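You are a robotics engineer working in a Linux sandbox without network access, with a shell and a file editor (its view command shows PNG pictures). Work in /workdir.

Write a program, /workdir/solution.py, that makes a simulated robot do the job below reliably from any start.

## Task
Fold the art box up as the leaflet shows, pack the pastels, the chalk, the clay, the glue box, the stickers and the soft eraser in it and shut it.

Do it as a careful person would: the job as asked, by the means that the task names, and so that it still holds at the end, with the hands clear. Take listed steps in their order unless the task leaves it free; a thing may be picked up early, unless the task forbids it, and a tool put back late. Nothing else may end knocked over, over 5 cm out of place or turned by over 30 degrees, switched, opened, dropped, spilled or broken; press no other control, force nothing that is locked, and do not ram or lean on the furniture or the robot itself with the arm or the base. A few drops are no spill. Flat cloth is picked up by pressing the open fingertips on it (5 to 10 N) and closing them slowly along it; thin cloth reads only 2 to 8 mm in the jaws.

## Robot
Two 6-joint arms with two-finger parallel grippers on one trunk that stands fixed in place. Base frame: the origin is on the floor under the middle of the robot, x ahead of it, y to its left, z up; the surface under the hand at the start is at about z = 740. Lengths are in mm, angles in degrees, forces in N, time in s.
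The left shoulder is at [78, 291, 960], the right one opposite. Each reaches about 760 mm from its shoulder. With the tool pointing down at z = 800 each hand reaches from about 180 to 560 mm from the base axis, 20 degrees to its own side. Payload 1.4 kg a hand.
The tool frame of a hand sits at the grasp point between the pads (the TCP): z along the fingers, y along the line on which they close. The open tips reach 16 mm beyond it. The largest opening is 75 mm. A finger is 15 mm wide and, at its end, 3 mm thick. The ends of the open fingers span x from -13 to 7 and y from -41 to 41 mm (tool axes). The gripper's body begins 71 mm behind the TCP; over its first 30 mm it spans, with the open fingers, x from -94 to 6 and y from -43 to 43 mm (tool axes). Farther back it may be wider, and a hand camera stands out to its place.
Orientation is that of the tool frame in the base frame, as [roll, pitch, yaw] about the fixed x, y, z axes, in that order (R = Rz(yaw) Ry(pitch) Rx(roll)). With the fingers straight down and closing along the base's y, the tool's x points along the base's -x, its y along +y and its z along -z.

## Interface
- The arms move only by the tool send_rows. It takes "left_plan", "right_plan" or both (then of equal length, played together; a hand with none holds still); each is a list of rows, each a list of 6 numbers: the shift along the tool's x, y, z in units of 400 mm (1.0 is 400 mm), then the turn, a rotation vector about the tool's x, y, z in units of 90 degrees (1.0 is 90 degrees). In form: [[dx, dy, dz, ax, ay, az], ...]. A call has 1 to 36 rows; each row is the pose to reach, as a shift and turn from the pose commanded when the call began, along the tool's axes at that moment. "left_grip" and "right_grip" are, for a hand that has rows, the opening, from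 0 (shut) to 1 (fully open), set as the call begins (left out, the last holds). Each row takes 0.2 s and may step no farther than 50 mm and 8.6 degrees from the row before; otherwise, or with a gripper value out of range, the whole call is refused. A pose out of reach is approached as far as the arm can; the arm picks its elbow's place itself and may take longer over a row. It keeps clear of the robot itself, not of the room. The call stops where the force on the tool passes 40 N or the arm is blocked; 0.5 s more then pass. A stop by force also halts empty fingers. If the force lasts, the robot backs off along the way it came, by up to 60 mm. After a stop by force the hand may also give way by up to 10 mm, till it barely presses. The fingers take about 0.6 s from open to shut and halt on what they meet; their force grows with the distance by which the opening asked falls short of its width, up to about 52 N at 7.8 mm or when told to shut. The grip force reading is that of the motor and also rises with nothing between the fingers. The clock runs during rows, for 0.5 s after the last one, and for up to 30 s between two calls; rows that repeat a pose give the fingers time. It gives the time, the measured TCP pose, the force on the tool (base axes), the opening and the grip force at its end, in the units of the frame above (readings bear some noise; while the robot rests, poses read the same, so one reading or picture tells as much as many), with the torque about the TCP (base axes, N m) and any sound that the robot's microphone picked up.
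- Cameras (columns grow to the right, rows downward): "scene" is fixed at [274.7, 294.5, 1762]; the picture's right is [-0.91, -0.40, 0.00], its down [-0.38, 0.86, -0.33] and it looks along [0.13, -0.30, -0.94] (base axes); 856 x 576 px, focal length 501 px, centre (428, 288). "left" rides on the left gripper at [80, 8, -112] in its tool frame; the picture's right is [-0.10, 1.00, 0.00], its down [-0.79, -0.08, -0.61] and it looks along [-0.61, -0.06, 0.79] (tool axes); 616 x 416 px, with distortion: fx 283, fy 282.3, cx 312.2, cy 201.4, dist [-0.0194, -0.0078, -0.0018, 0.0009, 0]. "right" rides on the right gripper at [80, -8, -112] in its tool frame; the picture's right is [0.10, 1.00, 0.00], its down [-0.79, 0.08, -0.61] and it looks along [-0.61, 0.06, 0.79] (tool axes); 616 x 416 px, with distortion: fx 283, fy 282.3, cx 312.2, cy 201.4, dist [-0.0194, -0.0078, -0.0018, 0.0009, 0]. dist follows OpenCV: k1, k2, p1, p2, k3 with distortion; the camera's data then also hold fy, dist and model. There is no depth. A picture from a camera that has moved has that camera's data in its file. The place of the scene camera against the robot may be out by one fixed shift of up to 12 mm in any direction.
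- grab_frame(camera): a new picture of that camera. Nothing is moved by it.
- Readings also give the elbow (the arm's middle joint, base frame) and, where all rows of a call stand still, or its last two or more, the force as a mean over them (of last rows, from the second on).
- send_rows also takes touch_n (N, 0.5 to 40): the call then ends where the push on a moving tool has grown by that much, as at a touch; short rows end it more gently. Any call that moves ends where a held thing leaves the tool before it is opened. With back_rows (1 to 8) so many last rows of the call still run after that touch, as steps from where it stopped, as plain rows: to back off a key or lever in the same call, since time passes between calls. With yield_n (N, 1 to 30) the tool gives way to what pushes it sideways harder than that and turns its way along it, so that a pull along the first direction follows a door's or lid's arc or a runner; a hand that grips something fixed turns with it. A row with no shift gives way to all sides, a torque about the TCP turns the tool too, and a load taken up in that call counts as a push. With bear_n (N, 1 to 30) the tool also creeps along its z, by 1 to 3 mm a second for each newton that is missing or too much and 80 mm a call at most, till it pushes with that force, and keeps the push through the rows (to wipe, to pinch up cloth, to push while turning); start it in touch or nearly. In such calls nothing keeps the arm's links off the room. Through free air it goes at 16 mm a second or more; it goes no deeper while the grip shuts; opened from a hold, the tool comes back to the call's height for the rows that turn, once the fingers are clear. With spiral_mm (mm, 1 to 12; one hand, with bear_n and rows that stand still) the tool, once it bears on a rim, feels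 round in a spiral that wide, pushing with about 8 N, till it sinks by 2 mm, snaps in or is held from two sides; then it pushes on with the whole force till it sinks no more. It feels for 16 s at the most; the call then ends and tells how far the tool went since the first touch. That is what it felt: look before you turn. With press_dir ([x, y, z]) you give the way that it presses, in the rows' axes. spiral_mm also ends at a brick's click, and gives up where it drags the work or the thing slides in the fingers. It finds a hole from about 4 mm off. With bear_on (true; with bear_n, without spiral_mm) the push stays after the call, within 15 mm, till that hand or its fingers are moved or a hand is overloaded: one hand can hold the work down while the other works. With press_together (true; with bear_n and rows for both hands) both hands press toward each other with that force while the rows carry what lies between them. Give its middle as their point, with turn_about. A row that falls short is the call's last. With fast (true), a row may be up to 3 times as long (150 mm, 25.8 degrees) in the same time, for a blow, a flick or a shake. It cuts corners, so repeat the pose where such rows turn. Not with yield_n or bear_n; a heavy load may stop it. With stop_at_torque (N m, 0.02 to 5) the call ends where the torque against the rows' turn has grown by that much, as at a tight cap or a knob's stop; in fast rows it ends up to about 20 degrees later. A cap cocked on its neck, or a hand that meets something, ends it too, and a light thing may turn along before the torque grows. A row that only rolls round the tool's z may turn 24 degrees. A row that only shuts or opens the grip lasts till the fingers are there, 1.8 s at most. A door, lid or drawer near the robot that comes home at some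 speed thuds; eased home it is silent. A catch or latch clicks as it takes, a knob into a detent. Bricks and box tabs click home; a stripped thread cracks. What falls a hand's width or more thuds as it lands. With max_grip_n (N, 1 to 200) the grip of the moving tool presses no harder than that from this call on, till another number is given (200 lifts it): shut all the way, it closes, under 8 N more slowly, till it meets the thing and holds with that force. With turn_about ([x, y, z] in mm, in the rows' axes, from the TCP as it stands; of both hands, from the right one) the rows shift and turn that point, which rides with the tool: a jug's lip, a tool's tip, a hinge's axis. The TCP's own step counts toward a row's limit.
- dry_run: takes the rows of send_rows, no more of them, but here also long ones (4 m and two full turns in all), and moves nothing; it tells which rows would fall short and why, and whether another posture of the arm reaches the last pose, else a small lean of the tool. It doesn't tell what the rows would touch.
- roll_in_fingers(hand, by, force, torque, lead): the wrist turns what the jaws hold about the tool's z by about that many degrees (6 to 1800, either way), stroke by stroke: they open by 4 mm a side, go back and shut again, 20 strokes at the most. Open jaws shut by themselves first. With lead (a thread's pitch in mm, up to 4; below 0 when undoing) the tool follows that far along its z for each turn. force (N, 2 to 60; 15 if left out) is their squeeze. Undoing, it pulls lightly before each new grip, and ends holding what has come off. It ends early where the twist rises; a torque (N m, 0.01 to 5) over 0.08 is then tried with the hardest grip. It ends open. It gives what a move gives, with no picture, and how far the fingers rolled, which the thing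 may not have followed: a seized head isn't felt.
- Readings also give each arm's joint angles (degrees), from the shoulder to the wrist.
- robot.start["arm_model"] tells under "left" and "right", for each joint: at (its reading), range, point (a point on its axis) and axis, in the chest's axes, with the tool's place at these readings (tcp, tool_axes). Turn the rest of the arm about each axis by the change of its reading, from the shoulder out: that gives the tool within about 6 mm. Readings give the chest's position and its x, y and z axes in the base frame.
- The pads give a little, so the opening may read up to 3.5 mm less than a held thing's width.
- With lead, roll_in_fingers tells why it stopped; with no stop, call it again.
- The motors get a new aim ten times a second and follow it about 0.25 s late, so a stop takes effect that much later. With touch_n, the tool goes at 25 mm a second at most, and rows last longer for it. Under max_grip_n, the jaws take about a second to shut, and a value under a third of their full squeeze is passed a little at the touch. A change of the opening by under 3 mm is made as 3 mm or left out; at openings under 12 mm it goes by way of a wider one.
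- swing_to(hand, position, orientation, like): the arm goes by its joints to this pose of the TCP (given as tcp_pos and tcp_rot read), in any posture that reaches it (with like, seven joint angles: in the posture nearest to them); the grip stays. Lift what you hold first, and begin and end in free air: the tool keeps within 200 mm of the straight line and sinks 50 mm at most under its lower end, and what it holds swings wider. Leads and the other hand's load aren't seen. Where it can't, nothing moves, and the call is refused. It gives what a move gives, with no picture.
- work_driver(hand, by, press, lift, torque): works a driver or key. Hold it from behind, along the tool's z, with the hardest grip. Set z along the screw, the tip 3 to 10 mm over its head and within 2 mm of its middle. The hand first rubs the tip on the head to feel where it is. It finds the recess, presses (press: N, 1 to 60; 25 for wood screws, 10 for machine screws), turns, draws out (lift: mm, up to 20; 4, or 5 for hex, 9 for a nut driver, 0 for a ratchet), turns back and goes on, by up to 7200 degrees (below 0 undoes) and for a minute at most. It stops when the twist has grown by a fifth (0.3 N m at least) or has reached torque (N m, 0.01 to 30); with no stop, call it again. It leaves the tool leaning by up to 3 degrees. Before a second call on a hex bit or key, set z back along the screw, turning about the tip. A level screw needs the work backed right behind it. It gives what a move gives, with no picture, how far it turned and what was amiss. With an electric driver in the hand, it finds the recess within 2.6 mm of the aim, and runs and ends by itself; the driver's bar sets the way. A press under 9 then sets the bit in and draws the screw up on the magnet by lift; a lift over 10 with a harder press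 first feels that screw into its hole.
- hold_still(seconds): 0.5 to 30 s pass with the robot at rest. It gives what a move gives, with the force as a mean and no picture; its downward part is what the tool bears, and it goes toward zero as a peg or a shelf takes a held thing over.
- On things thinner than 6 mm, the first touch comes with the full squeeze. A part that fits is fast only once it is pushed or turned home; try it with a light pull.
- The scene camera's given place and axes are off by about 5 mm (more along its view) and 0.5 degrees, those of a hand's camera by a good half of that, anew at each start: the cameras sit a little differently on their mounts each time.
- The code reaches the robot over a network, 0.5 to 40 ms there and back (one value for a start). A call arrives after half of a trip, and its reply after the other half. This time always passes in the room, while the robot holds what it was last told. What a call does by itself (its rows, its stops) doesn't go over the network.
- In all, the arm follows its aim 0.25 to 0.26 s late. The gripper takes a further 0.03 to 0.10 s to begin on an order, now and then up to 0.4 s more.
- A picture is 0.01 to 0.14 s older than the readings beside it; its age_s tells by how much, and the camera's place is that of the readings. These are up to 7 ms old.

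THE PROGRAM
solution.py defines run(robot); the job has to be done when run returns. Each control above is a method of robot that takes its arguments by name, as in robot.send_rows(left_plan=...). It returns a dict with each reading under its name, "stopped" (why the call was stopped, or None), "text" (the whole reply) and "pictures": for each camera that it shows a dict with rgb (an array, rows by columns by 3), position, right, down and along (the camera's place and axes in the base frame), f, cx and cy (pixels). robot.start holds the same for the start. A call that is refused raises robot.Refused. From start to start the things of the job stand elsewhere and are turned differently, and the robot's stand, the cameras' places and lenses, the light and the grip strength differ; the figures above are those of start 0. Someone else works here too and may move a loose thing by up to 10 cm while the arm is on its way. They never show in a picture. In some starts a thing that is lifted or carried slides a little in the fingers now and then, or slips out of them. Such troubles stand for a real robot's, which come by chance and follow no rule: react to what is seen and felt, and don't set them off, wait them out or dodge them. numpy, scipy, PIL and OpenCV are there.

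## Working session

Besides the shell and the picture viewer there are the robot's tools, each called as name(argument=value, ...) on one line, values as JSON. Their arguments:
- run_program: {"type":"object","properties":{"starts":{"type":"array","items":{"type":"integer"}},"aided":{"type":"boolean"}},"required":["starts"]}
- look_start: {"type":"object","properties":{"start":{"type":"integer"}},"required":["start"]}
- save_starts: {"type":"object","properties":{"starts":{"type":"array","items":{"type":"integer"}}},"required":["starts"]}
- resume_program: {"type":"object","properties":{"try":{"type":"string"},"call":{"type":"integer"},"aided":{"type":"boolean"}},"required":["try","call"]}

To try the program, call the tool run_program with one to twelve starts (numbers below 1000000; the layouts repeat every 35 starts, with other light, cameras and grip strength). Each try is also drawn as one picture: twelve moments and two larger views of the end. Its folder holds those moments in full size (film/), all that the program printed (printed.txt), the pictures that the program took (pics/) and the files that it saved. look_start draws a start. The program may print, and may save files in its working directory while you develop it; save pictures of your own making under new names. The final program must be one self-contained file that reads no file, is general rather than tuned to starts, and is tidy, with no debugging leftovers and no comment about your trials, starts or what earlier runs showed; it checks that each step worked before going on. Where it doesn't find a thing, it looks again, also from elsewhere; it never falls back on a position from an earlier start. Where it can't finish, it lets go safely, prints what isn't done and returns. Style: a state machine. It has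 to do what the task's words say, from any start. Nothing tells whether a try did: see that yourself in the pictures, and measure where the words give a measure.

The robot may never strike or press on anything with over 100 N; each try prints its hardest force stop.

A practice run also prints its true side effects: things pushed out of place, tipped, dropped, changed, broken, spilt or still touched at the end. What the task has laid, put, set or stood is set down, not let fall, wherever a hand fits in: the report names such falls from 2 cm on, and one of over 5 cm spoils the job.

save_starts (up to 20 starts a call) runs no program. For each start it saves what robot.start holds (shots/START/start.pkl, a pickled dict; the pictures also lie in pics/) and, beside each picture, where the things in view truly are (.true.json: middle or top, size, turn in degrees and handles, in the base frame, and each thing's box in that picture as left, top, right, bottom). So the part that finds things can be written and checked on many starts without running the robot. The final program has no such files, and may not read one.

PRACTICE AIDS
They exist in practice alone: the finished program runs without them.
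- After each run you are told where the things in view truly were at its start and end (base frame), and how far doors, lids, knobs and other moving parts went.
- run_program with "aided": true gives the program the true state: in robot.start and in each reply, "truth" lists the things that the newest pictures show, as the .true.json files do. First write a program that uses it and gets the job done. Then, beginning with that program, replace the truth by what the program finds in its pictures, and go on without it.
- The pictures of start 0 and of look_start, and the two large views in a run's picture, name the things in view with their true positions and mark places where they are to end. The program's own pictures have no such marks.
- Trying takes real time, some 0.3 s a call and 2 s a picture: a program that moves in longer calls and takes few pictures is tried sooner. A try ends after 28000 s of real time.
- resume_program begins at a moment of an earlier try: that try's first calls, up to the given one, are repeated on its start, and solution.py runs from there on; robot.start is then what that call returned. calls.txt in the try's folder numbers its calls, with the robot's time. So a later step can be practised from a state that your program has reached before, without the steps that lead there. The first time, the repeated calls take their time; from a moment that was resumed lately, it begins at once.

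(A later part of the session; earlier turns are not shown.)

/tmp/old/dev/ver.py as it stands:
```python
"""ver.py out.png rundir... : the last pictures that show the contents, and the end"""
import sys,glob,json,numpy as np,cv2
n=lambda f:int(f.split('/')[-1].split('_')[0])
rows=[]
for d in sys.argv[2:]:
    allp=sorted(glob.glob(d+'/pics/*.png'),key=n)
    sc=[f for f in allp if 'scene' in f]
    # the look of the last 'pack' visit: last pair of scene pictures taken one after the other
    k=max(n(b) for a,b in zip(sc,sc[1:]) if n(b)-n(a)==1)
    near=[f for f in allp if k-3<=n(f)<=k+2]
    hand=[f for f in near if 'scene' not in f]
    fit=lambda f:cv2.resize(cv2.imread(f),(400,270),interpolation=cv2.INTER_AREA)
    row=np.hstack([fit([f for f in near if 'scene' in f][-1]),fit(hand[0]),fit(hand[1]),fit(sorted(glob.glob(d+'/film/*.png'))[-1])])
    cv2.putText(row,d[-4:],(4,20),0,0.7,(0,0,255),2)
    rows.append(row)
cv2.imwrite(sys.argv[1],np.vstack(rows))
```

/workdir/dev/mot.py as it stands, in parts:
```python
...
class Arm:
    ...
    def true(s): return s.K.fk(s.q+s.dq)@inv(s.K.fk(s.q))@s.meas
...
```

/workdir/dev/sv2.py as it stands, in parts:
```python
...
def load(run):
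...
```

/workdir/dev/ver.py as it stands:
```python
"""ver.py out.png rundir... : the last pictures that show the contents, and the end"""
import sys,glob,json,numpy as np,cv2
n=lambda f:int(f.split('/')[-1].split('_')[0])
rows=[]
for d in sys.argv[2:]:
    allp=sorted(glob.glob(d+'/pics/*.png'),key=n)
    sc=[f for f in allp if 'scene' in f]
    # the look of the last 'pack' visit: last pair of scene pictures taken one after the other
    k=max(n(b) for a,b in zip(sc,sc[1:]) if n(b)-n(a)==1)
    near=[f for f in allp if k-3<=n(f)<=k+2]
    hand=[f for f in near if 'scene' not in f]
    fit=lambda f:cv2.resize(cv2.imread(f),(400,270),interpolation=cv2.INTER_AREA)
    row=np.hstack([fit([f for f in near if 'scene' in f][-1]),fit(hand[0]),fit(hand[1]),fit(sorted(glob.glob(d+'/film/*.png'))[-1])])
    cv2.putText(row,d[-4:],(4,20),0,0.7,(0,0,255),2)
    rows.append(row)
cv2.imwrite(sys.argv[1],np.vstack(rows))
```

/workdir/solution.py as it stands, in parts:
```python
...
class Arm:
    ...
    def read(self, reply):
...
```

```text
truly, at the end (base frame, mm): art box middle [372.0, 38.0, 741.0], turned 170.0 degrees; art box wall top middle [386.0, 121.0, 795.0], turned to 88.9 degrees (shut 90.0, open 0.0); art box front wall middle [386.0, 124.0, 768.0], turned to 89.5 degrees (shut 90.0, open 0.0); art box inner wall middle [385.0, 117.0, 769.0], turned to 90.3 degrees (shut 90.0, open 0.0); art box right side middle [271.0, 56.0, 768.0], turned to 89.7 degrees (shut 90.0, open 0.0); art box right lid wing middle [276.0, 51.0, 772.0], turned to 91.2 degrees (shut 90.0, open 0.0); art box lid middle [370.0, 31.0, 792.0], turned to 93.8 degrees (shut 90.0, open 0.0); art box back wall middle [357.0, -48.0, 768.0], turned to 87.7 degrees (shut 90.0, open 0.0); art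 box right back ear middle [286.0, -32.0, 768.0], turned to 89.5 degrees (shut 90.0, open 0.0); art box left side middle [472.0, 21.0, 768.0], turned to 89.7 degrees (shut 90.0, open 0.0)
truly, parts that move: art box lid flap turns from 90 (shut) to 0 (open) degrees: 0 at the start, -0.6 to 148.9 on the way, 86 at the end; art box lid turns from 90 (shut) to 0 (open) degrees: 0 at the start, -1 to 94.5 on the way, 93.8 at the end; art box left lid wing turns from 90 (shut) to 0 (open) degrees: 0 at the start, -0.3 to 150.2 on the way, 88.3 at the end; art box right lid wing turns from 90 (shut) to 0 (open) degrees: 0 at the start, 0 to 155.3 on the way, 91.2 at the end; art box back wall turns from 90 (shut) to 0 (open) degrees: -0 at the start, -2 to 90.5 on the way, 87.7 at the end; art box left back ear turns from 90 (shut) to 0 (open) degrees: 0 at the start, -75.5 to 172 on the way, 90.3 at the end; art box right back ear turns from 90 (shut) to 0 (open) degrees: 0 at the start, -78.5 to 172 on the way, 89.5 at the end; art box right front ear turns from 90 (shut) to 0 (open) degrees: -0 at the start, -78.5 to 145.1 on the way, 89.6 at the end
The box is folded up, packed and shut.

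start 3054: the program ran to its end; ended at 908 s after 495 calls; force stops 0; side effects: none; picture: runs/108_start3054/film.png
truly, at the start (base frame, mm): art box middle [484.0, -66.0, 741.0], turned -27.0 degrees; pastels middle [411.0, 366.0, 748.0], turned -98.0 degrees; art box inside top [485.0, -64.0, 743.0], turned -27.0 degrees; chalk middle [622.0, 353.0, 750.0], turned -157.0 degrees; clay middle [399.0, 245.0, 749.0], turned -18.0 degrees; glue box middle [431.0, -383.0, 750.0], turned 58.0 degrees; stickers middle [698.0, -311.0, 750.0], turned -88.0 degrees; soft eraser middle [597.0, -404.0, 748.0], turned 5.0 degrees; art box inner wall middle [407.0, -220.0, 741.0], turned to -0.0 degrees (shut 90.0, open 0.0); art box wall top middle [420.0, -194.0, 741.0], turned to -0.0 degrees (shut 90.0, open 0.0); art box left front ear middle [319.0, -109.0, 741.0], turned to -0.0 degrees (shut 90.0, open 0.0); art box front wall middle [434.0, -167.0, 741.0], turned to -0.0 degrees (shut 90.0, open 0.0); art box left side middle [370.0, -8.0, 741.0], turned to 0.0 degrees (shut 90.0, open 0.0); art box right front ear middle [548.0, -224.0, 741.0], turned to -0.0 degrees (shut 90.0, open 0.0); art box right side middle [599.0, -123.0, 741.0], turned to 0.0 degrees (shut 90.0, open 0.0); art box left back ear middle [420.0, 92.0, 741.0], turned to 0.0 degrees (shut 90.0, open 0.0)
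truly, at the end (base frame, mm): art box wall top middle [412.0, -121.0, 795.0], turned to 89.7 degrees (shut 90.0, open 0.0); art box front wall middle [412.0, -124.0, 768.0], turned to 89.5 degrees (shut 90.0, open 0.0); art box inner wall middle [411.0, -117.0, 768.0], turned to 89.6 degrees (shut 90.0, open 0.0); art box lid flap middle [410.0, -113.0, 766.0], turned to 85.3 degrees (shut 90.0, open 0.0); art box left side middle [298.0, -54.0, 768.0], turned to 89.9 degrees (shut 90.0, open 0.0); art box left lid wing middle [302.0, -49.0, 771.0], turned to 88.1 degrees (shut 90.0, open 0.0); art box back wall middle [385.0, 48.0, 768.0], turned to 87.7 degrees (shut 90.0, open 0.0); art box lid middle [398.0, -31.0, 791.0], turned to 94.4 degrees (shut 90.0, open 0.0); art box right lid wing middle [495.0, -19.0, 771.0], turned to 88.2 degrees (shut 90.0, open 0.0); art box right side middle [499.0, -23.0, 768.0], turned to 89.7 degrees (shut 90.0, open 0.0)
truly, parts that move: art box inner wall turns from 90 (shut) to 0 (open) degrees: -0 at the start, -0 to 120 on the way, 89.6 at the end; art box wall top turns from 90 (shut) to 0 (open) degrees: -0 at the start, -0 to 96.5 on the way, 89.7 at the end; art box left front ear turns from 90 (shut) to 0 (open) degrees: -0 at the start, -77.8 to 144.7 on the way, 89.6 at the end; art box front wall turns from 90 (shut) to 0 (open) degrees: -0 at the start, -0 to 90.5 on the way, 89.5 at the end; art box left side turns from 90 (shut) to 0 (open) degrees: 0 at the start, -0.1 to 161 on the way, 89.9 at the end; art box right front ear turns from 90 (shut) to 0 (open) degrees: -0 at the start, -75.1 to 146.1 on the way, 89.6 at the end; art box right side turns from 90 (shut) to 0 (open) degrees: 0 at the start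, 0 to 160.6 on the way, 89.7 at the end; art box left back ear turns from 90 (shut) to 0 (open) degrees: 0 at the start, -77.8 to 172 on the way, 89.5 at the end
The box is folded up, packed and shut.

start 3055: the program ran to its end; ended at 968 s after 539 calls; force stops 0; side effects: none; picture: runs/108_start3055/film.png
truly, at the start (base frame, mm): art box middle [413.0, -158.0, 741.0], turned 36.0 degrees; pastels middle [297.0, 263.0, 748.0], turned 66.0 degrees; art box inside top [412.0, -157.0, 743.0], turned 36.0 degrees; chalk middle [615.0, 295.0, 750.0], turned -178.0 degrees; clay middle [410.0, 275.0, 749.0], turned -19.0 degrees; glue box middle [354.0, -446.0, 750.0], turned -178.0 degrees; stickers middle [443.0, -480.0, 750.0], turned -166.0 degrees; soft eraser middle [526.0, -393.0, 748.0], turned 113.0 degrees; art box lid middle [281.0, 20.0, 741.0], turned to -0.0 degrees (shut 90.0, open 0.0); art box lid flap middle [220.0, 104.0, 741.0], turned to 0.0 degrees (shut 90.0, open 0.0); art box left lid wing middle [185.0, -47.0, 741.0], turned to 0.0 degrees (shut 90.0, open 0.0); art box back wall middle [345.0, -67.0, 741.0], turned to -0.0 degrees (shut 90.0, open 0.0); art box right lid wing middle [374.0, 93.0, 741.0], turned to 0.0 degrees (shut 90.0, open 0.0); art box left back ear middle [243.0, -143.0, 741.0], turned to 0.0 degrees (shut 90.0, open 0.0); art box right back ear middle [449.0, 8.0, 741.0], turned to 0.0 degrees (shut 90.0, open 0.0); art box left front ear middle [376.0, -325.0, 741.0], turned to -0.0 degrees (shut 90.0, open 0.0)
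truly, at the end (base frame, mm): art box middle [371.0, -43.0, 741.0], turned 11.0 degrees; art box wall top middle [387.0, -125.0, 795.0], turned to 88.1 degrees (shut 90.0, open 0.0); art box front wall middle [388.0, -129.0, 768.0], turned to 89.5 degrees (shut 90.0, open 0.0); art box inner wall middle [387.0, -122.0, 769.0], turned to 91.1 degrees (shut 90.0, open 0.0); art box lid flap middle [386.0, -117.0, 771.0], turned to 86.9 degrees (shut 90.0, open 0.0); art box left lid wing middle [276.0, -58.0, 773.0], turned to 91.2 degrees (shut 90.0, open 0.0); art box left side middle [272.0, -63.0, 768.0], turned to 89.9 degrees (shut 90.0, open 0.0); art box lid middle [370.0, -36.0, 794.0], turned to 92.8 degrees (shut 90.0, open 0.0); art box back wall middle [355.0, 43.0, 768.0], turned to 87.6 degrees (shut 90.0, open 0.0); art box right lid wing middle [466.0, -21.0, 773.0], turned to 88.3 degrees (shut 90.0, open 0.0); art box right side middle [471.0, -24.0, 768.0], turned to 89.7 degrees (shut 90.0, open 0.0); art kit leaflet middle [736.0, -196.0, 873.0], turned -82.0 degrees
truly, parts that move: art box lid turns from 90 (shut) to 0 (open) degrees: -0 at the start, -0.9 to 94.6 on the way, 92.8 at the end; art box lid flap turns from 90 (shut) to 0 (open) degrees: 0 at the start, -1.1 to 149.1 on the way, 86.9 at the end; art box left lid wing turns from 90 (shut) to 0 (open) degrees: 0 at the start, -0.2 to 155.3 on the way, 91.2 at the end; art box back wall turns from 90 (shut) to 0 (open) degrees: -0 at the start, -2.2 to 90.5 on the way, 87.6 at the end; art box right lid wing turns from 90 (shut) to 0 (open) degrees: 0 at the start, 0 to 150.4 on the way, 88.3 at the end; art box left back ear turns from 90 (shut) to 0 (open) degrees: 0 at the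 start, -77.4 to 172 on the way, 89.5 at the end; art box right back ear turns from 90 (shut) to 0 (open) degrees: 0 at the start, -73.7 to 172 on the way, 90.4 at the end; art box left front ear turns from 90 (shut) to 0 (open) degrees: -0 at the start, -77.5 to 145.5 on the way, 89.6 at the end
The box is folded up, packed and shut.

start 3056: the program ran to its end; ended at 909 s after 498 calls; force stops 0; side effects: none; picture: runs/108_start3056/film.png
truly, at the start (base frame, mm): art box middle [510.0, -111.0, 741.0], turned -23.0 degrees; pastels middle [383.0, 380.0, 748.0], turned 157.0 degrees; art box inside top [510.0, -110.0, 743.0], turned -23.0 degrees; chalk middle [523.0, 324.0, 750.0], turned 163.0 degrees; clay middle [714.0, 280.0, 749.0], turned 130.0 degrees; glue box middle [399.0, -425.0, 750.0], turned 20.0 degrees; stickers middle [594.0, -390.0, 750.0], turned 37.0 degrees; soft eraser middle [737.0, -361.0, 748.0], turned -50.0 degrees; art box left front ear middle [348.0, -165.0, 741.0], turned to -0.0 degrees (shut 90.0, open 0.0); art box left side middle [392.0, -61.0, 741.0], turned to 0.0 degrees (shut 90.0, open 0.0); art box inner wall middle [442.0, -270.0, 741.0], turned to -0.0 degrees (shut 90.0, open 0.0); art box wall top middle [453.0, -243.0, 741.0], turned to -0.0 degrees (shut 90.0, open 0.0); art box front wall middle [465.0, -216.0, 741.0], turned to -0.0 degrees (shut 90.0, open 0.0); art box left back ear middle [436.0, 42.0, 741.0], turned to 0.0 degrees (shut 90.0, open 0.0); art box right front ear middle [583.0, -265.0, 741.0], turned to -0.0 degrees (shut 90.0, open 0.0); art box left lid wing middle [490.0, 141.0, 741.0], turned to 0.0 degrees (shut 90.0, open 0.0)
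truly, at the end (base frame, mm): art box inside top [399.0, -37.0, 743.0], turned 10.0 degrees; art box wall top middle [414.0, -121.0, 795.0], turned to 86.9 degrees (shut 90.0, open 0.0); art box front wall middle [415.0, -124.0, 768.0], turned to 89.5 degrees (shut 90.0, open 0.0); art box inner wall middle [414.0, -117.0, 769.0], turned to 92.3 degrees (shut 90.0, open 0.0); art box lid flap middle [413.0, -113.0, 766.0], turned to 85.2 degrees (shut 90.0, open 0.0); art box left side middle [300.0, -57.0, 768.0], turned to 89.7 degrees (shut 90.0, open 0.0); art box left lid wing middle [303.0, -52.0, 770.0], turned to 88.1 degrees (shut 90.0, open 0.0); art box back wall middle [384.0, 48.0, 768.0], turned to 87.8 degrees (shut 90.0, open 0.0); art box lid middle [398.0, -32.0, 791.0], turned to 94.5 degrees (shut 90.0, open 0.0); art box right lid wing middle [494.0, -17.0, 770.0], turned to 91.5 degrees (shut 90.0, open 0.0); art box right side middle [500.0, -21.0, 768.0], turned to 89.7 degrees (shut 90.0, open 0.0)
truly, parts that move: art box left front ear turns from 90 (shut) to 0 (open) degrees: -0 at the start, -76.1 to 144.9 on the way, 89.6 at the end; art box left side turns from 90 (shut) to 0 (open) degrees: 0 at the start, 0 to 160.6 on the way, 89.7 at the end; art box inner wall turns from 90 (shut) to 0 (open) degrees: -0 at the start, -0 to 120.2 on the way, 92.3 at the end; art box wall top turns from 90 (shut) to 0 (open) degrees: -0 at the start, -0 to 96.3 on the way, 86.9 at the end; art box front wall turns from 90 (shut) to 0 (open) degrees: -0 at the start, -0 to 90.5 on the way, 89.5 at the end; art box left back ear turns from 90 (shut) to 0 (open) degrees: 0 at the start, -76 to 172 on the way, 89.5 at the end; art box right front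 ear turns from 90 (shut) to 0 (open) degrees: -0 at the start, -59.7 to 145.3 on the way, 89.6 at the end; art box left lid wing turns from 90 (shut) to 0 (open) degrees: 0 at the start, -0.4 to 149 on the way, 88.1 at the end
The box is folded up, packed and shut.

start 3057: the program ran to its end; ended at 978 s after 529 calls; force stops 0; side effects: none; picture: runs/108_start3057/film.png
truly, at the start (base frame, mm): art box middle [472.0, -49.0, 741.0], turned 26.0 degrees; pastels middle [367.0, 434.0, 748.0], turned 89.0 degrees; art box inside top [471.0, -48.0, 743.0], turned 26.0 degrees; chalk middle [509.0, 328.0, 750.0], turned -125.0 degrees; clay middle [672.0, 400.0, 749.0], turned 109.0 degrees; glue box middle [669.0, -236.0, 750.0], turned -176.0 degrees; stickers middle [702.0, -348.0, 750.0], turned 87.0 degrees; soft eraser middle [531.0, -335.0, 748.0], turned 107.0 degrees; art box left lid wing middle [268.0, 102.0, 741.0], turned to 0.0 degrees (shut 90.0, open 0.0); art box lid middle [375.0, 150.0, 741.0], turned to 0.0 degrees (shut 90.0, open 0.0); art box lid flap middle [330.0, 243.0, 741.0], turned to -0.0 degrees (shut 90.0, open 0.0); art box left back ear middle [308.0, -4.0, 741.0], turned to 0.0 degrees (shut 90.0, open 0.0); art box back wall middle [423.0, 53.0, 741.0], turned to -0.0 degrees (shut 90.0, open 0.0); art box left side middle [357.0, -105.0, 741.0], turned to 0.0 degrees (shut 90.0, open 0.0); art box left front ear middle [406.0, -206.0, 741.0], turned to -0.0 degrees (shut 90.0, open 0.0); art box right lid wing middle [480.0, 204.0, 741.0], turned to 0.0 degrees (shut 90.0, open 0.0)
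truly, at the end (base frame, mm): art box inside top [370.0, -40.0, 743.0], turned 10.0 degrees; art box wall top middle [384.0, -124.0, 795.0], turned to 83.5 degrees (shut 90.0, open 0.0); art box front wall middle [385.0, -127.0, 768.0], turned to 89.5 degrees (shut 90.0, open 0.0); art box inner wall middle [384.0, -120.0, 769.0], turned to 95.7 degrees (shut 90.0, open 0.0); art box lid flap middle [383.0, -116.0, 766.0], turned to 85.3 degrees (shut 90.0, open 0.0); art box left side middle [271.0, -59.0, 768.0], turned to 90.3 degrees (shut 90.0, open 0.0); art box back wall middle [356.0, 45.0, 768.0], turned to 87.7 degrees (shut 90.0, open 0.0); art box lid middle [369.0, -35.0, 791.0], turned to 94.5 degrees (shut 90.0, open 0.0); art box left lid wing middle [274.0, -54.0, 770.0], turned to 88.1 degrees (shut 90.0, open 0.0); art box right lid wing middle [466.0, -21.0, 770.0], turned to 88.1 degrees (shut 90.0, open 0.0); art box right side middle [471.0, -25.0, 768.0], turned to 89.7 degrees (shut 90.0, open 0.0)
truly, parts that move: art box left lid wing turns from 90 (shut) to 0 (open) degrees: 0 at the start, 0 to 149.7 on the way, 88.1 at the end; art box lid turns from 90 (shut) to 0 (open) degrees: 0 at the start, -0.9 to 94.6 on the way, 94.5 at the end; art box lid flap turns from 90 (shut) to 0 (open) degrees: -0 at the start, -0.7 to 148.5 on the way, 85.3 at the end; art box left back ear turns from 90 (shut) to 0 (open) degrees: 0 at the start, -78.3 to 172 on the way, 89.5 at the end; art box back wall turns from 90 (shut) to 0 (open) degrees: -0 at the start, -2.2 to 90.5 on the way, 87.7 at the end; art box left side turns from 90 (shut) to 0 (open) degrees: 0 at the start, 0 to 161.2 on the way, 90.3 at the end; art box left front ear turns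 from 90 (shut) to 0 (open) degrees: -0 at the start, -78.4 to 144.7 on the way, 89.6 at the end; art box right lid wing turns from 90 (shut) to 0 (open) degrees: 0 at the start, 0 to 149.9 on the way, 88.1 at the end
The box is folded up, packed and shut.

start 3058: the program ran to its end; ended at 855 s after 471 calls; force stops 0; side effects: none; picture: runs/108_start3058/film.png
truly, at the start (base frame, mm): art box middle [450.0, -109.0, 741.0], turned 6.0 degrees; pastels middle [441.0, 440.0, 748.0], turned -10.0 degrees; art box inside top [450.0, -108.0, 743.0], turned 6.0 degrees; chalk middle [491.0, 299.0, 750.0], turned 139.0 degrees; clay middle [621.0, 215.0, 749.0], turned -49.0 degrees; glue box middle [431.0, -386.0, 750.0], turned 53.0 degrees; stickers middle [711.0, -451.0, 750.0], turned 41.0 degrees; soft eraser middle [645.0, -360.0, 748.0], turned 78.0 degrees; art box left front ear middle [334.0, -234.0, 741.0], turned to -0.0 degrees (shut 90.0, open 0.0); art box left side middle [322.0, -122.0, 741.0], turned to 0.0 degrees (shut 90.0, open 0.0); art box front wall middle [461.0, -222.0, 741.0], turned to -0.0 degrees (shut 90.0, open 0.0); art box wall top middle [464.0, -252.0, 741.0], turned to -0.0 degrees (shut 90.0, open 0.0); art box inner wall middle [467.0, -281.0, 741.0], turned to -0.0 degrees (shut 90.0, open 0.0); art box left back ear middle [312.0, -10.0, 741.0], turned to 0.0 degrees (shut 90.0, open 0.0); art box back wall middle [439.0, 3.0, 741.0], turned to -0.0 degrees (shut 90.0, open 0.0); art box right front ear middle [588.0, -209.0, 741.0], turned to -0.0 degrees (shut 90.0, open 0.0)
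truly, at the end (base frame, mm): art box wall top middle [412.0, -145.0, 795.0], turned to 88.0 degrees (shut 90.0, open 0.0); art box front wall middle [413.0, -149.0, 768.0], turned to 89.5 degrees (shut 90.0, open 0.0); art box inner wall middle [412.0, -142.0, 769.0], turned to 91.3 degrees (shut 90.0, open 0.0); art box lid flap middle [411.0, -137.0, 766.0], turned to 85.2 degrees (shut 90.0, open 0.0); art box left side middle [298.0, -79.0, 768.0], turned to 89.7 degrees (shut 90.0, open 0.0); art box left lid wing middle [302.0, -74.0, 770.0], turned to 88.1 degrees (shut 90.0, open 0.0); art box lid middle [398.0, -56.0, 791.0], turned to 94.5 degrees (shut 90.0, open 0.0); art box back wall middle [385.0, 24.0, 768.0], turned to 87.8 degrees (shut 90.0, open 0.0); art box right lid wing middle [493.0, -43.0, 770.0], turned to 91.7 degrees (shut 90.0, open 0.0); art box right side middle [499.0, -46.0, 768.0], turned to 89.7 degrees (shut 90.0, open 0.0)
truly, parts that move: art box left front ear turns from 90 (shut) to 0 (open) degrees: -0 at the start, -78.4 to 144.8 on the way, 89.6 at the end; art box left side turns from 90 (shut) to 0 (open) degrees: 0 at the start, -0.9 to 161.2 on the way, 89.7 at the end; art box front wall turns from 90 (shut) to 0 (open) degrees: -0 at the start, -0 to 90.5 on the way, 89.5 at the end; art box wall top turns from 90 (shut) to 0 (open) degrees: -0 at the start, -0 to 96.7 on the way, 88 at the end; art box inner wall turns from 90 (shut) to 0 (open) degrees: -0 at the start, -0 to 120.6 on the way, 91.3 at the end; art box left back ear turns from 90 (shut) to 0 (open) degrees: 0 at the start, -78.3 to 172 on the way, 89.5 at the end; art box back wall turns from 90 (shut) to 0 (open) degrees: -0 at the start,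 -2.1 to 90.5 on the way, 87.8 at the end; art box right front ear turns from 90 (shut) to 0 (open) degrees: -0 at the start, -73.3 to 145.8 on the way, 89.6 at the end
The box is folded up, packed and shut.
```

```bash
cd /workdir; python3 dev/ver.py /tmp/v1.png runs/108_start304[7-9] runs/108_start3050; python3 dev/ver.py /tmp/v2.png runs/108_start305[1-4]; python3 dev/ver.py /tmp/v3.png runs/108_start305[5-8]; for d in runs/10[678]_start30*; do n=$(grep -vc "folded up, packed and shut" $d/printed.txt); [ "$n" != 0 ] && { echo "== $d"; cat $d/printed.txt; }; done; cmp solution.py bak/solution_106.py && echo same
```

```text
== runs/106_start3032
back_ears: a move fell short
The box is folded up, packed and shut.
== runs/106_start3034
pack: an arm was stopped in row 16 (left hand): the held thing left the tool; the commanded pose is now the measured one
The box is folded up, packed and shut.
== runs/107_start3040
pack: an arm was stopped in row 29 (right hand): the held thing left the tool; the commanded pose is now the measured one
The box is folded up, packed and shut.
== runs/108_start3050
pack: an arm was stopped in row 5 (left hand): the held thing left the tool; the commanded pose is now the measured one
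The box is folded up, packed and shut.
same
```

View /tmp/v1.png

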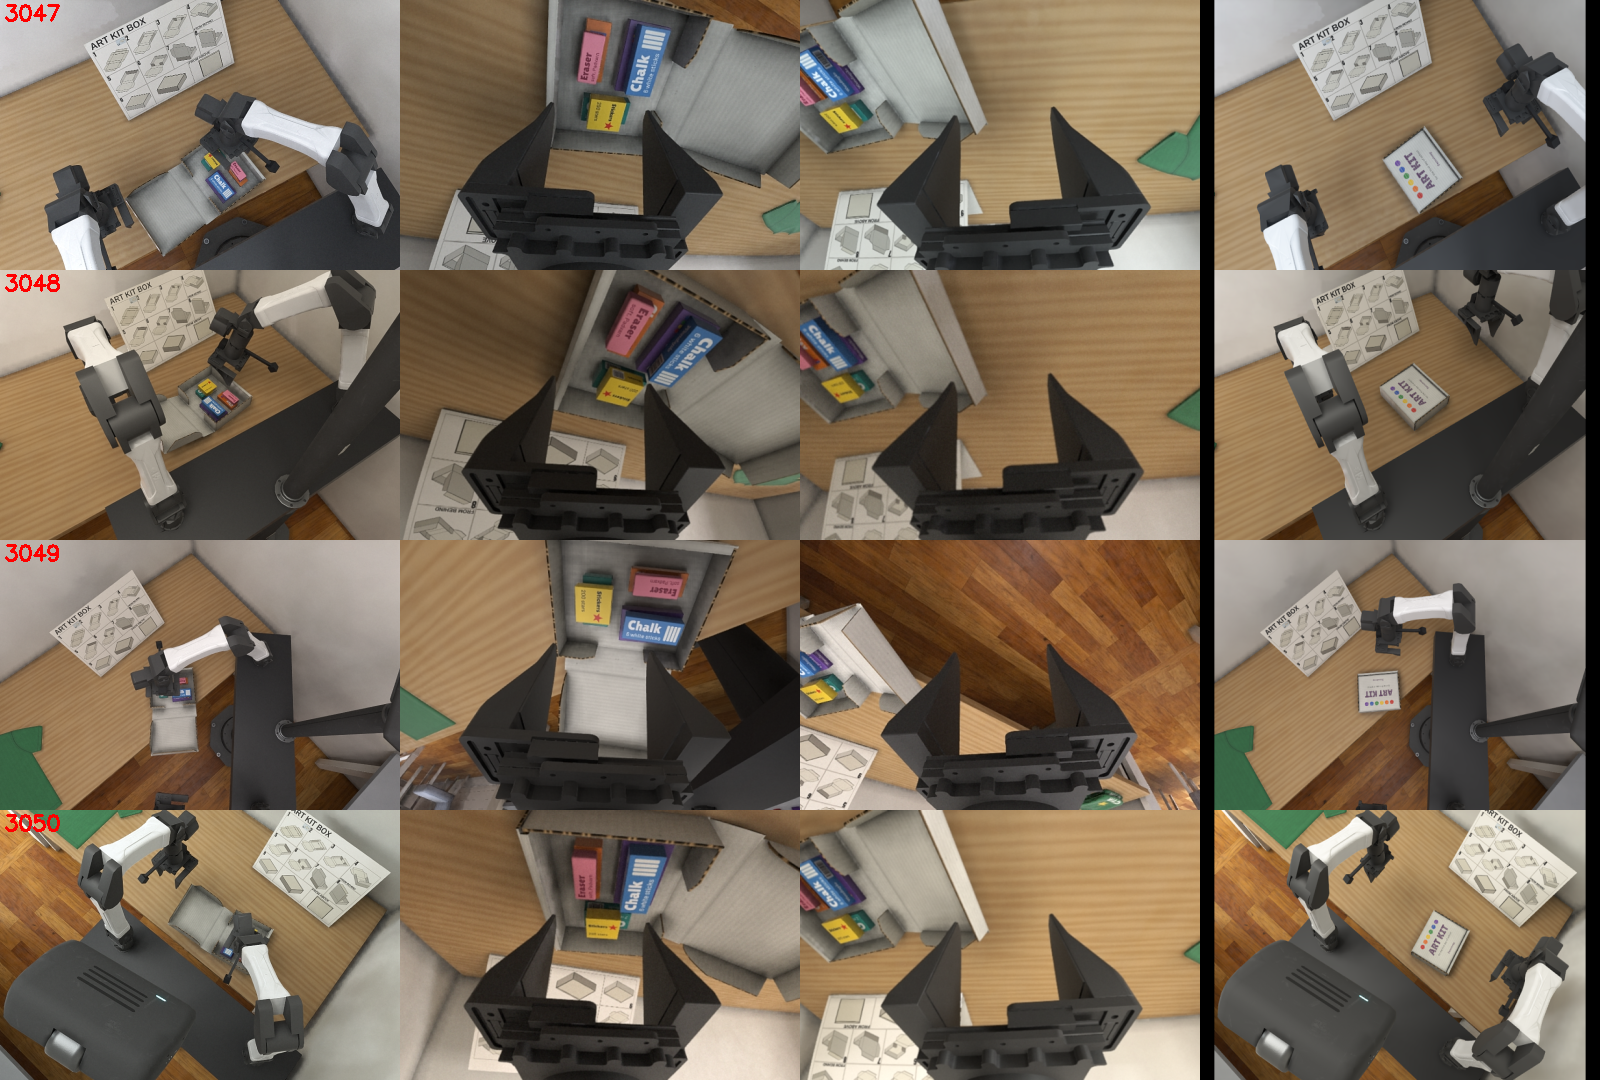

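View /tmp/v2.png

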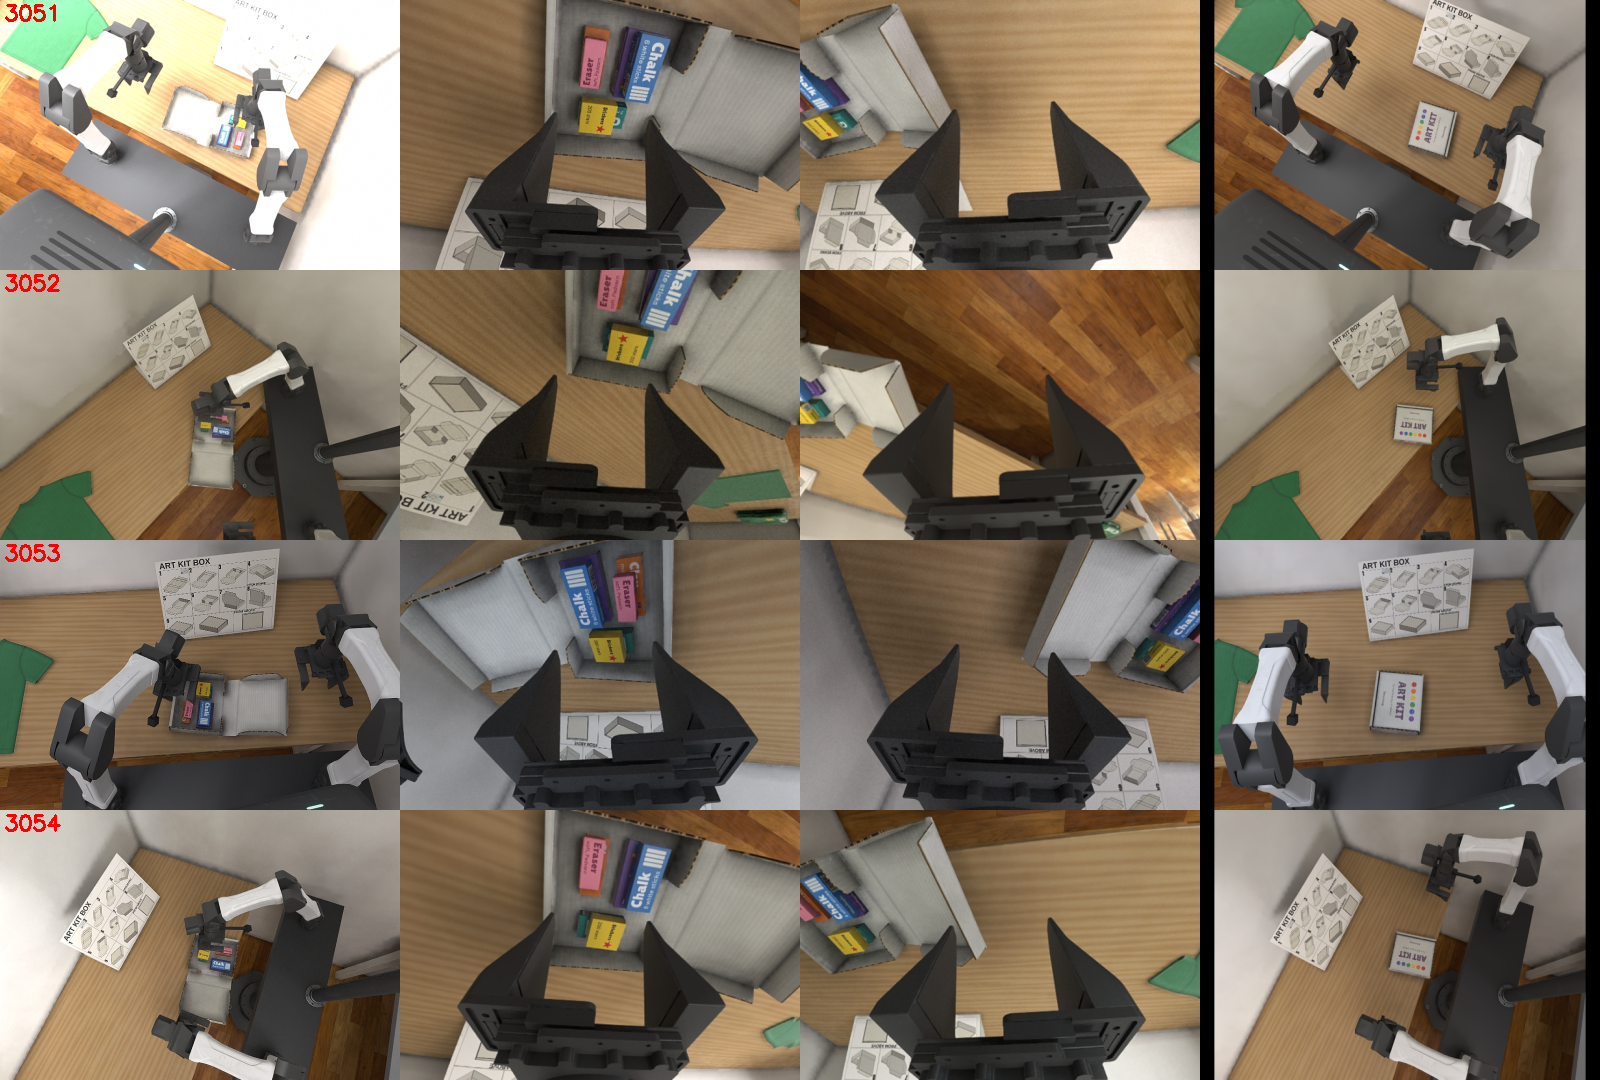

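View /tmp/v3.png

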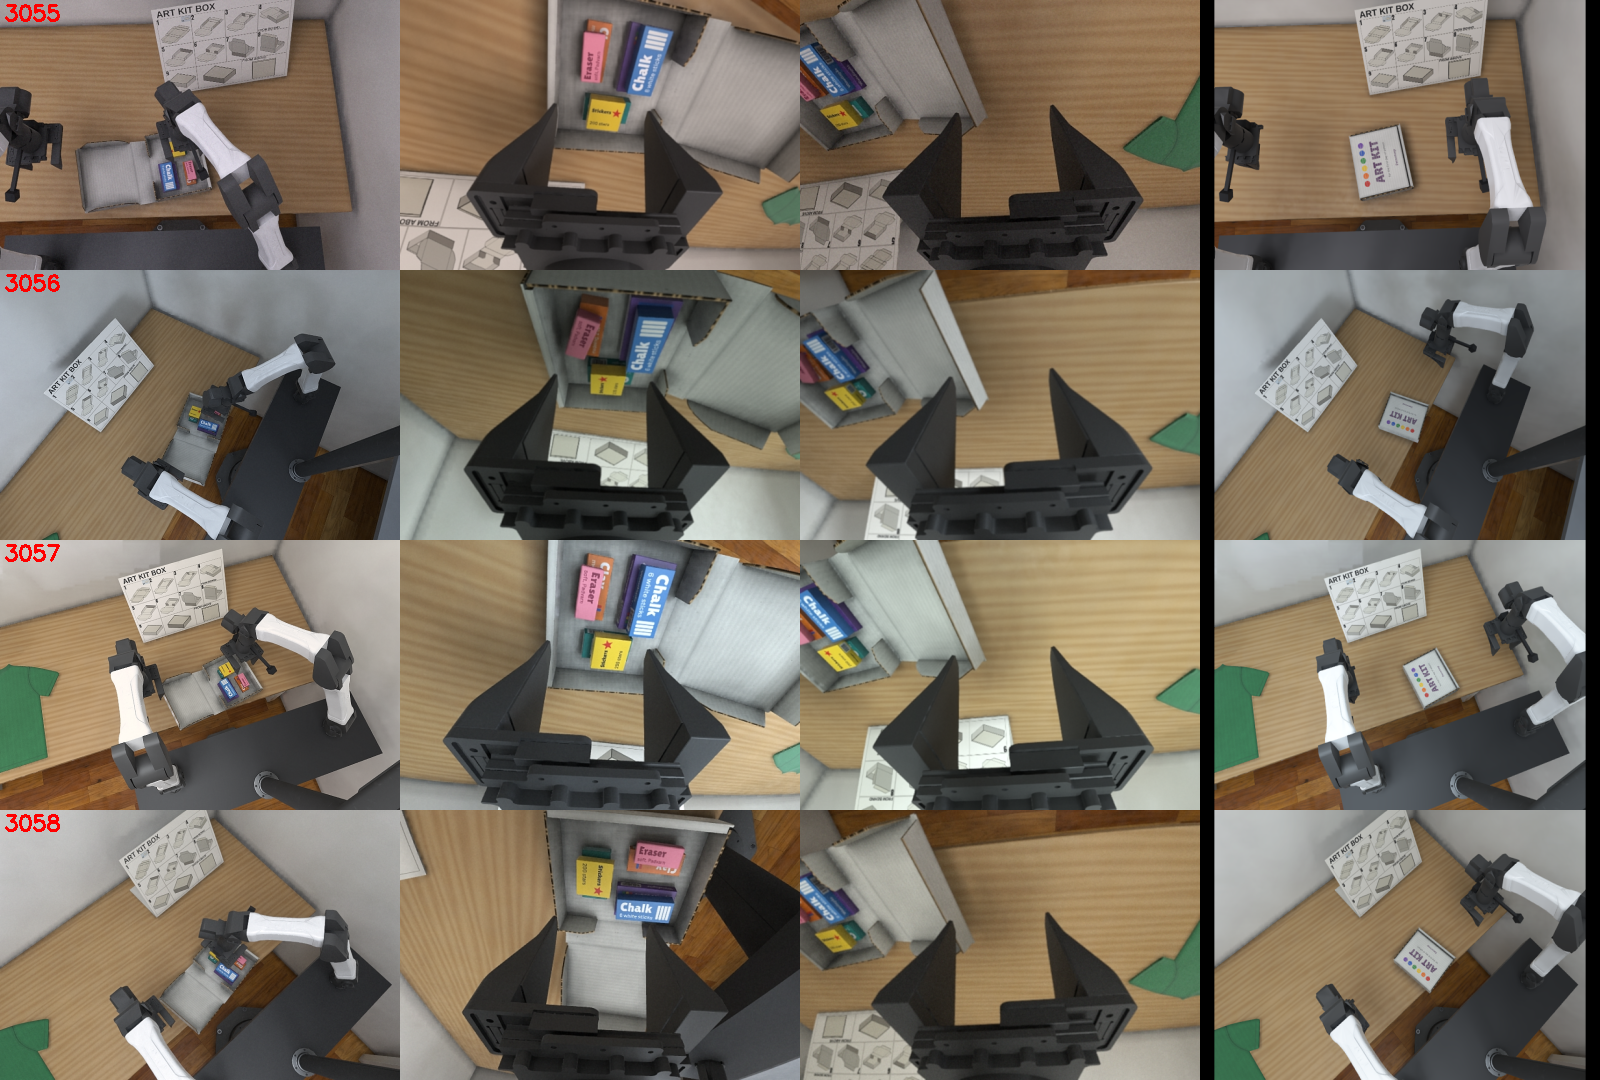

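```bash
cd /workdir; grep -nE "open\(|pickle|np\.(load|save)|imwrite|imread|truth|debug|DEBUG|TODO|XXX|\brun [0-9]|start [0-9]|trial|earlier run|os\.|sys\." solution.py | head -20; echo ---; grep -nE "^(import|from) " solution.py; echo ---; grep -n "print(" solution.py; echo ---; python3 -m pyflakes solution.py 2>&1 | head; python3 -c "import ast;ast.parse(open('solution.py').read());print('parses')"; sed -n 1,40p solution.py; ls runs/107_start3040; for r in 106_start3034 107_start3040 108_start3050; do echo == $r; grep -n -i -B2 -A3 "left the tool\|thud" runs/$r/calls.txt | cut -c1-220 | head -20; done
```

```text
---
5:import contextlib
6:import copy
7:import functools
8:import itertools
9:import math
10:import re
11:from collections import Counter, namedtuple
13:import cv2
14:import numpy as np
15:from scipy import ndimage, optimize
16:from scipy.spatial.transform import Rotation
---
799:def footprint(box, margin=0):
812:    inner, outer = (footprint(shape, margin)[tuple(slice(k - half, k + half + 1) for k in middle)]
848:        known = footprint(blank, 12)
1789:        wanted = (self.table.top() & ~footprint(self.box) & (TRUNK.room(points + [0, 0, 100], 0) > 0)
1891:        self.search(THINGS, views, ((), MORE_STATIONS), self.table.top() & ~footprint(self.box))
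2495:            print(f'{state}: {trouble}')
2526:        print(f'Not done: {STATES[self.working].undone}.')
2528:            print(f'Not packed: {", ".join(self.unpacked())}.')
2972:            print('The box is folded up, packed and shut.')
---
python3.13: No module named pyflakes
parses
"""Folds the art box from its flat blank, packs six things in it and shuts it.

Lengths are in mm, angles in degrees and forces in N. A pose is a 4 x 4 matrix.
"""
import contextlib
import copy
import functools
import itertools
import math
import re
from collections import Counter, namedtuple

import cv2
import numpy as np
from scipy import ndimage, optimize
from scipy.spatial.transform import Rotation

# ---------------------------------------------------------------- geometry

DOWN = np.array([0.0, 0.0, -1.0])


def sin(angle):
    return np.sin(np.radians(angle))


def cos(angle):
    return np.cos(np.radians(angle))


def unit(v):
    v = np.asarray(v, float)
    return v / np.linalg.norm(v, axis=-1, keepdims=True)


def rotv(v):
    """The rotation matrix of a rotation vector in radians."""
    return cv2.Rodrigues(np.asarray(v, float))[0]


calls.txt
film
film.png
pics
printed.txt
solution.py
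== 106_start3034
== 107_start3040
== 108_start3050
```

```bash
cd /workdir; python3 - <<'E'
import cv2,glob,numpy as np
rows=[]
for d in ['108_start3049','108_start3052','108_start3055']:
    f=sorted(glob.glob(f'runs/{d}/film/*.png'))
    a,b=cv2.imread(f[0]),cv2.imread(f[-1])
    print(d,f[0],f[-1],a.shape)
    df=np.clip(cv2.absdiff(a,b).astype(int)*3,0,255).astype(np.uint8)
    rows.append(np.hstack([cv2.resize(x,(520,350),interpolation=cv2.INTER_AREA) for x in (a,b,df)]))
cv2.imwrite('/tmp/leaf.png',np.vstack(rows))
E
```

```text
108_start3049 runs/108_start3049/film/00_0s.png runs/108_start3049/film/11_1159s.png (400, 640, 3)
108_start3052 runs/108_start3052/film/00_0s.png runs/108_start3052/film/11_1187s.png (400, 640, 3)
108_start3055 runs/108_start3055/film/00_0s.png runs/108_start3055/film/11_968s.png (400, 640, 3)
```

View /tmp/leaf.png

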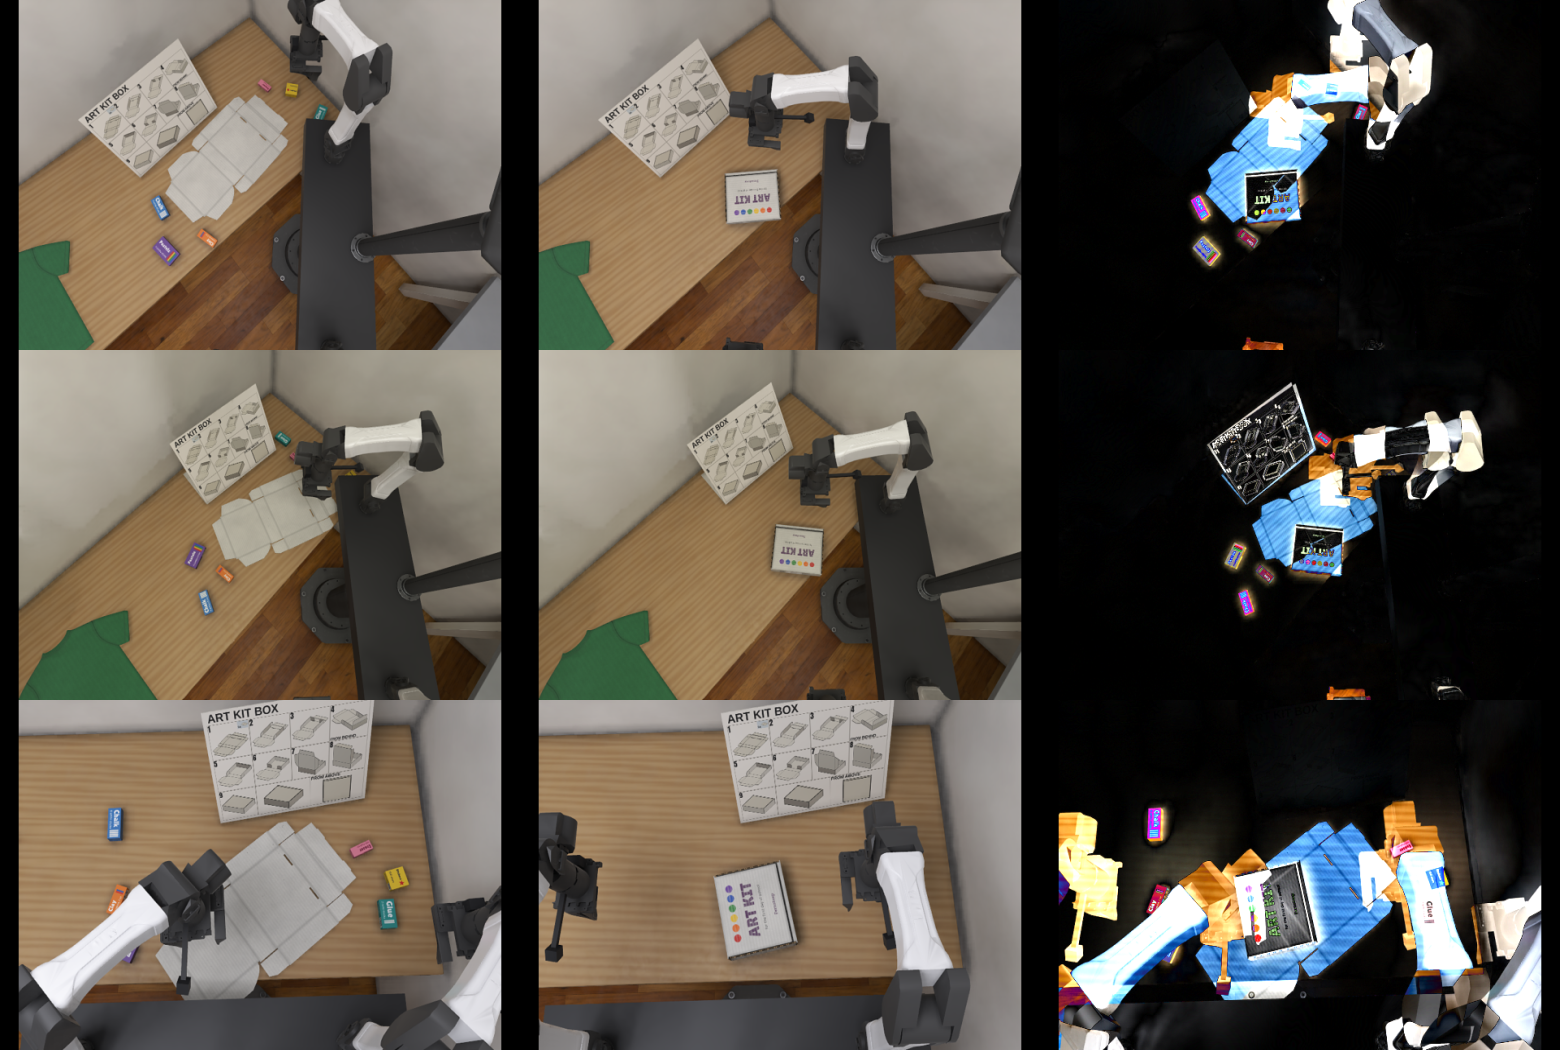

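```bash
cd /workdir; ls shots | tr '\n' ' '; echo; python3 - <<'E'
import json,glob
for d in sorted(glob.glob('shots/*')):
    try: s=int(d.split('/')[-1])
    except: continue
    if s%35!=7: continue
    for f in glob.glob(d+'/**/*scene*.true.json',recursive=True):
        t=json.load(open(f))
        it=t if isinstance(t,list) else t.get('things',t)
        for x in (it if isinstance(it,list) else it.values()):
            if 'leaflet' in json.dumps(x): print(s,x)
E
python3 - <<'E'
import cv2,glob,numpy as np
# when does the leaflet's picture change in 3052
d='runs/108_start3052'
f=sorted(glob.glob(d+'/film/*.png'))
g=[cv2.imread(x,0).astype(np.float32) for x in f]
y0,y1,x0,x1=70,140,235,300
for x,im in zip(f,g):
    (dx,dy),r=cv2.phaseCorrelate(g[0][y0:y1,x0:x1],im[y0:y1,x0:x1])
    print(x.split('/')[-1],round(dx,2),round(dy,2),round(r,2))
n=lambda f:int(f.split('/')[-1].split('_')[0])
sc=sorted(glob.glob(d+'/pics/*scene.png'),key=n)
im0=cv2.imread(sc[0],0).astype(np.float32);print(im0.shape,len(sc))
k=im0.shape[0]/400
E
head -5 runs/108_start3052/calls.txt | cut -c1-200
```

```text
0 1 10 1000 1001 1002 1003 1004 1005 1006 1007 1008 1009 1010 1011 1012 1013 1014 1015 1016 1017 1018 1019 11 12 13 14 15 16 17 18 19 2 20 21 22 23 24 25 26 27 28 29 3 30 31 32 33 34 4 5 6 7 8 9 
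00_0s.png 0.0 0.0 1.0
01_139s.png -0.0 0.03 0.98
02_450s.png -0.0 -0.01 1.0
03_645s.png -0.01 -0.01 1.0
04_806s.png -0.01 -0.01 1.0
05_880s.png -3.14 -0.54 0.65
06_975s.png -3.13 -0.55 0.66
07_1037s.png -3.14 -0.54 0.66
08_1072s.png -3.14 -0.54 0.66
09_1123s.png -3.15 -0.54 0.66
10_1162s.png -3.14 -0.54 0.66
11_1187s.png -3.13 -0.54 0.66
(576, 856) 77
1 0.8 s swing_to
2 1.5 s swing_to
3 4.0 s send_rows
4 7.0 s send_rows
5 7.0 s grab_frame
```

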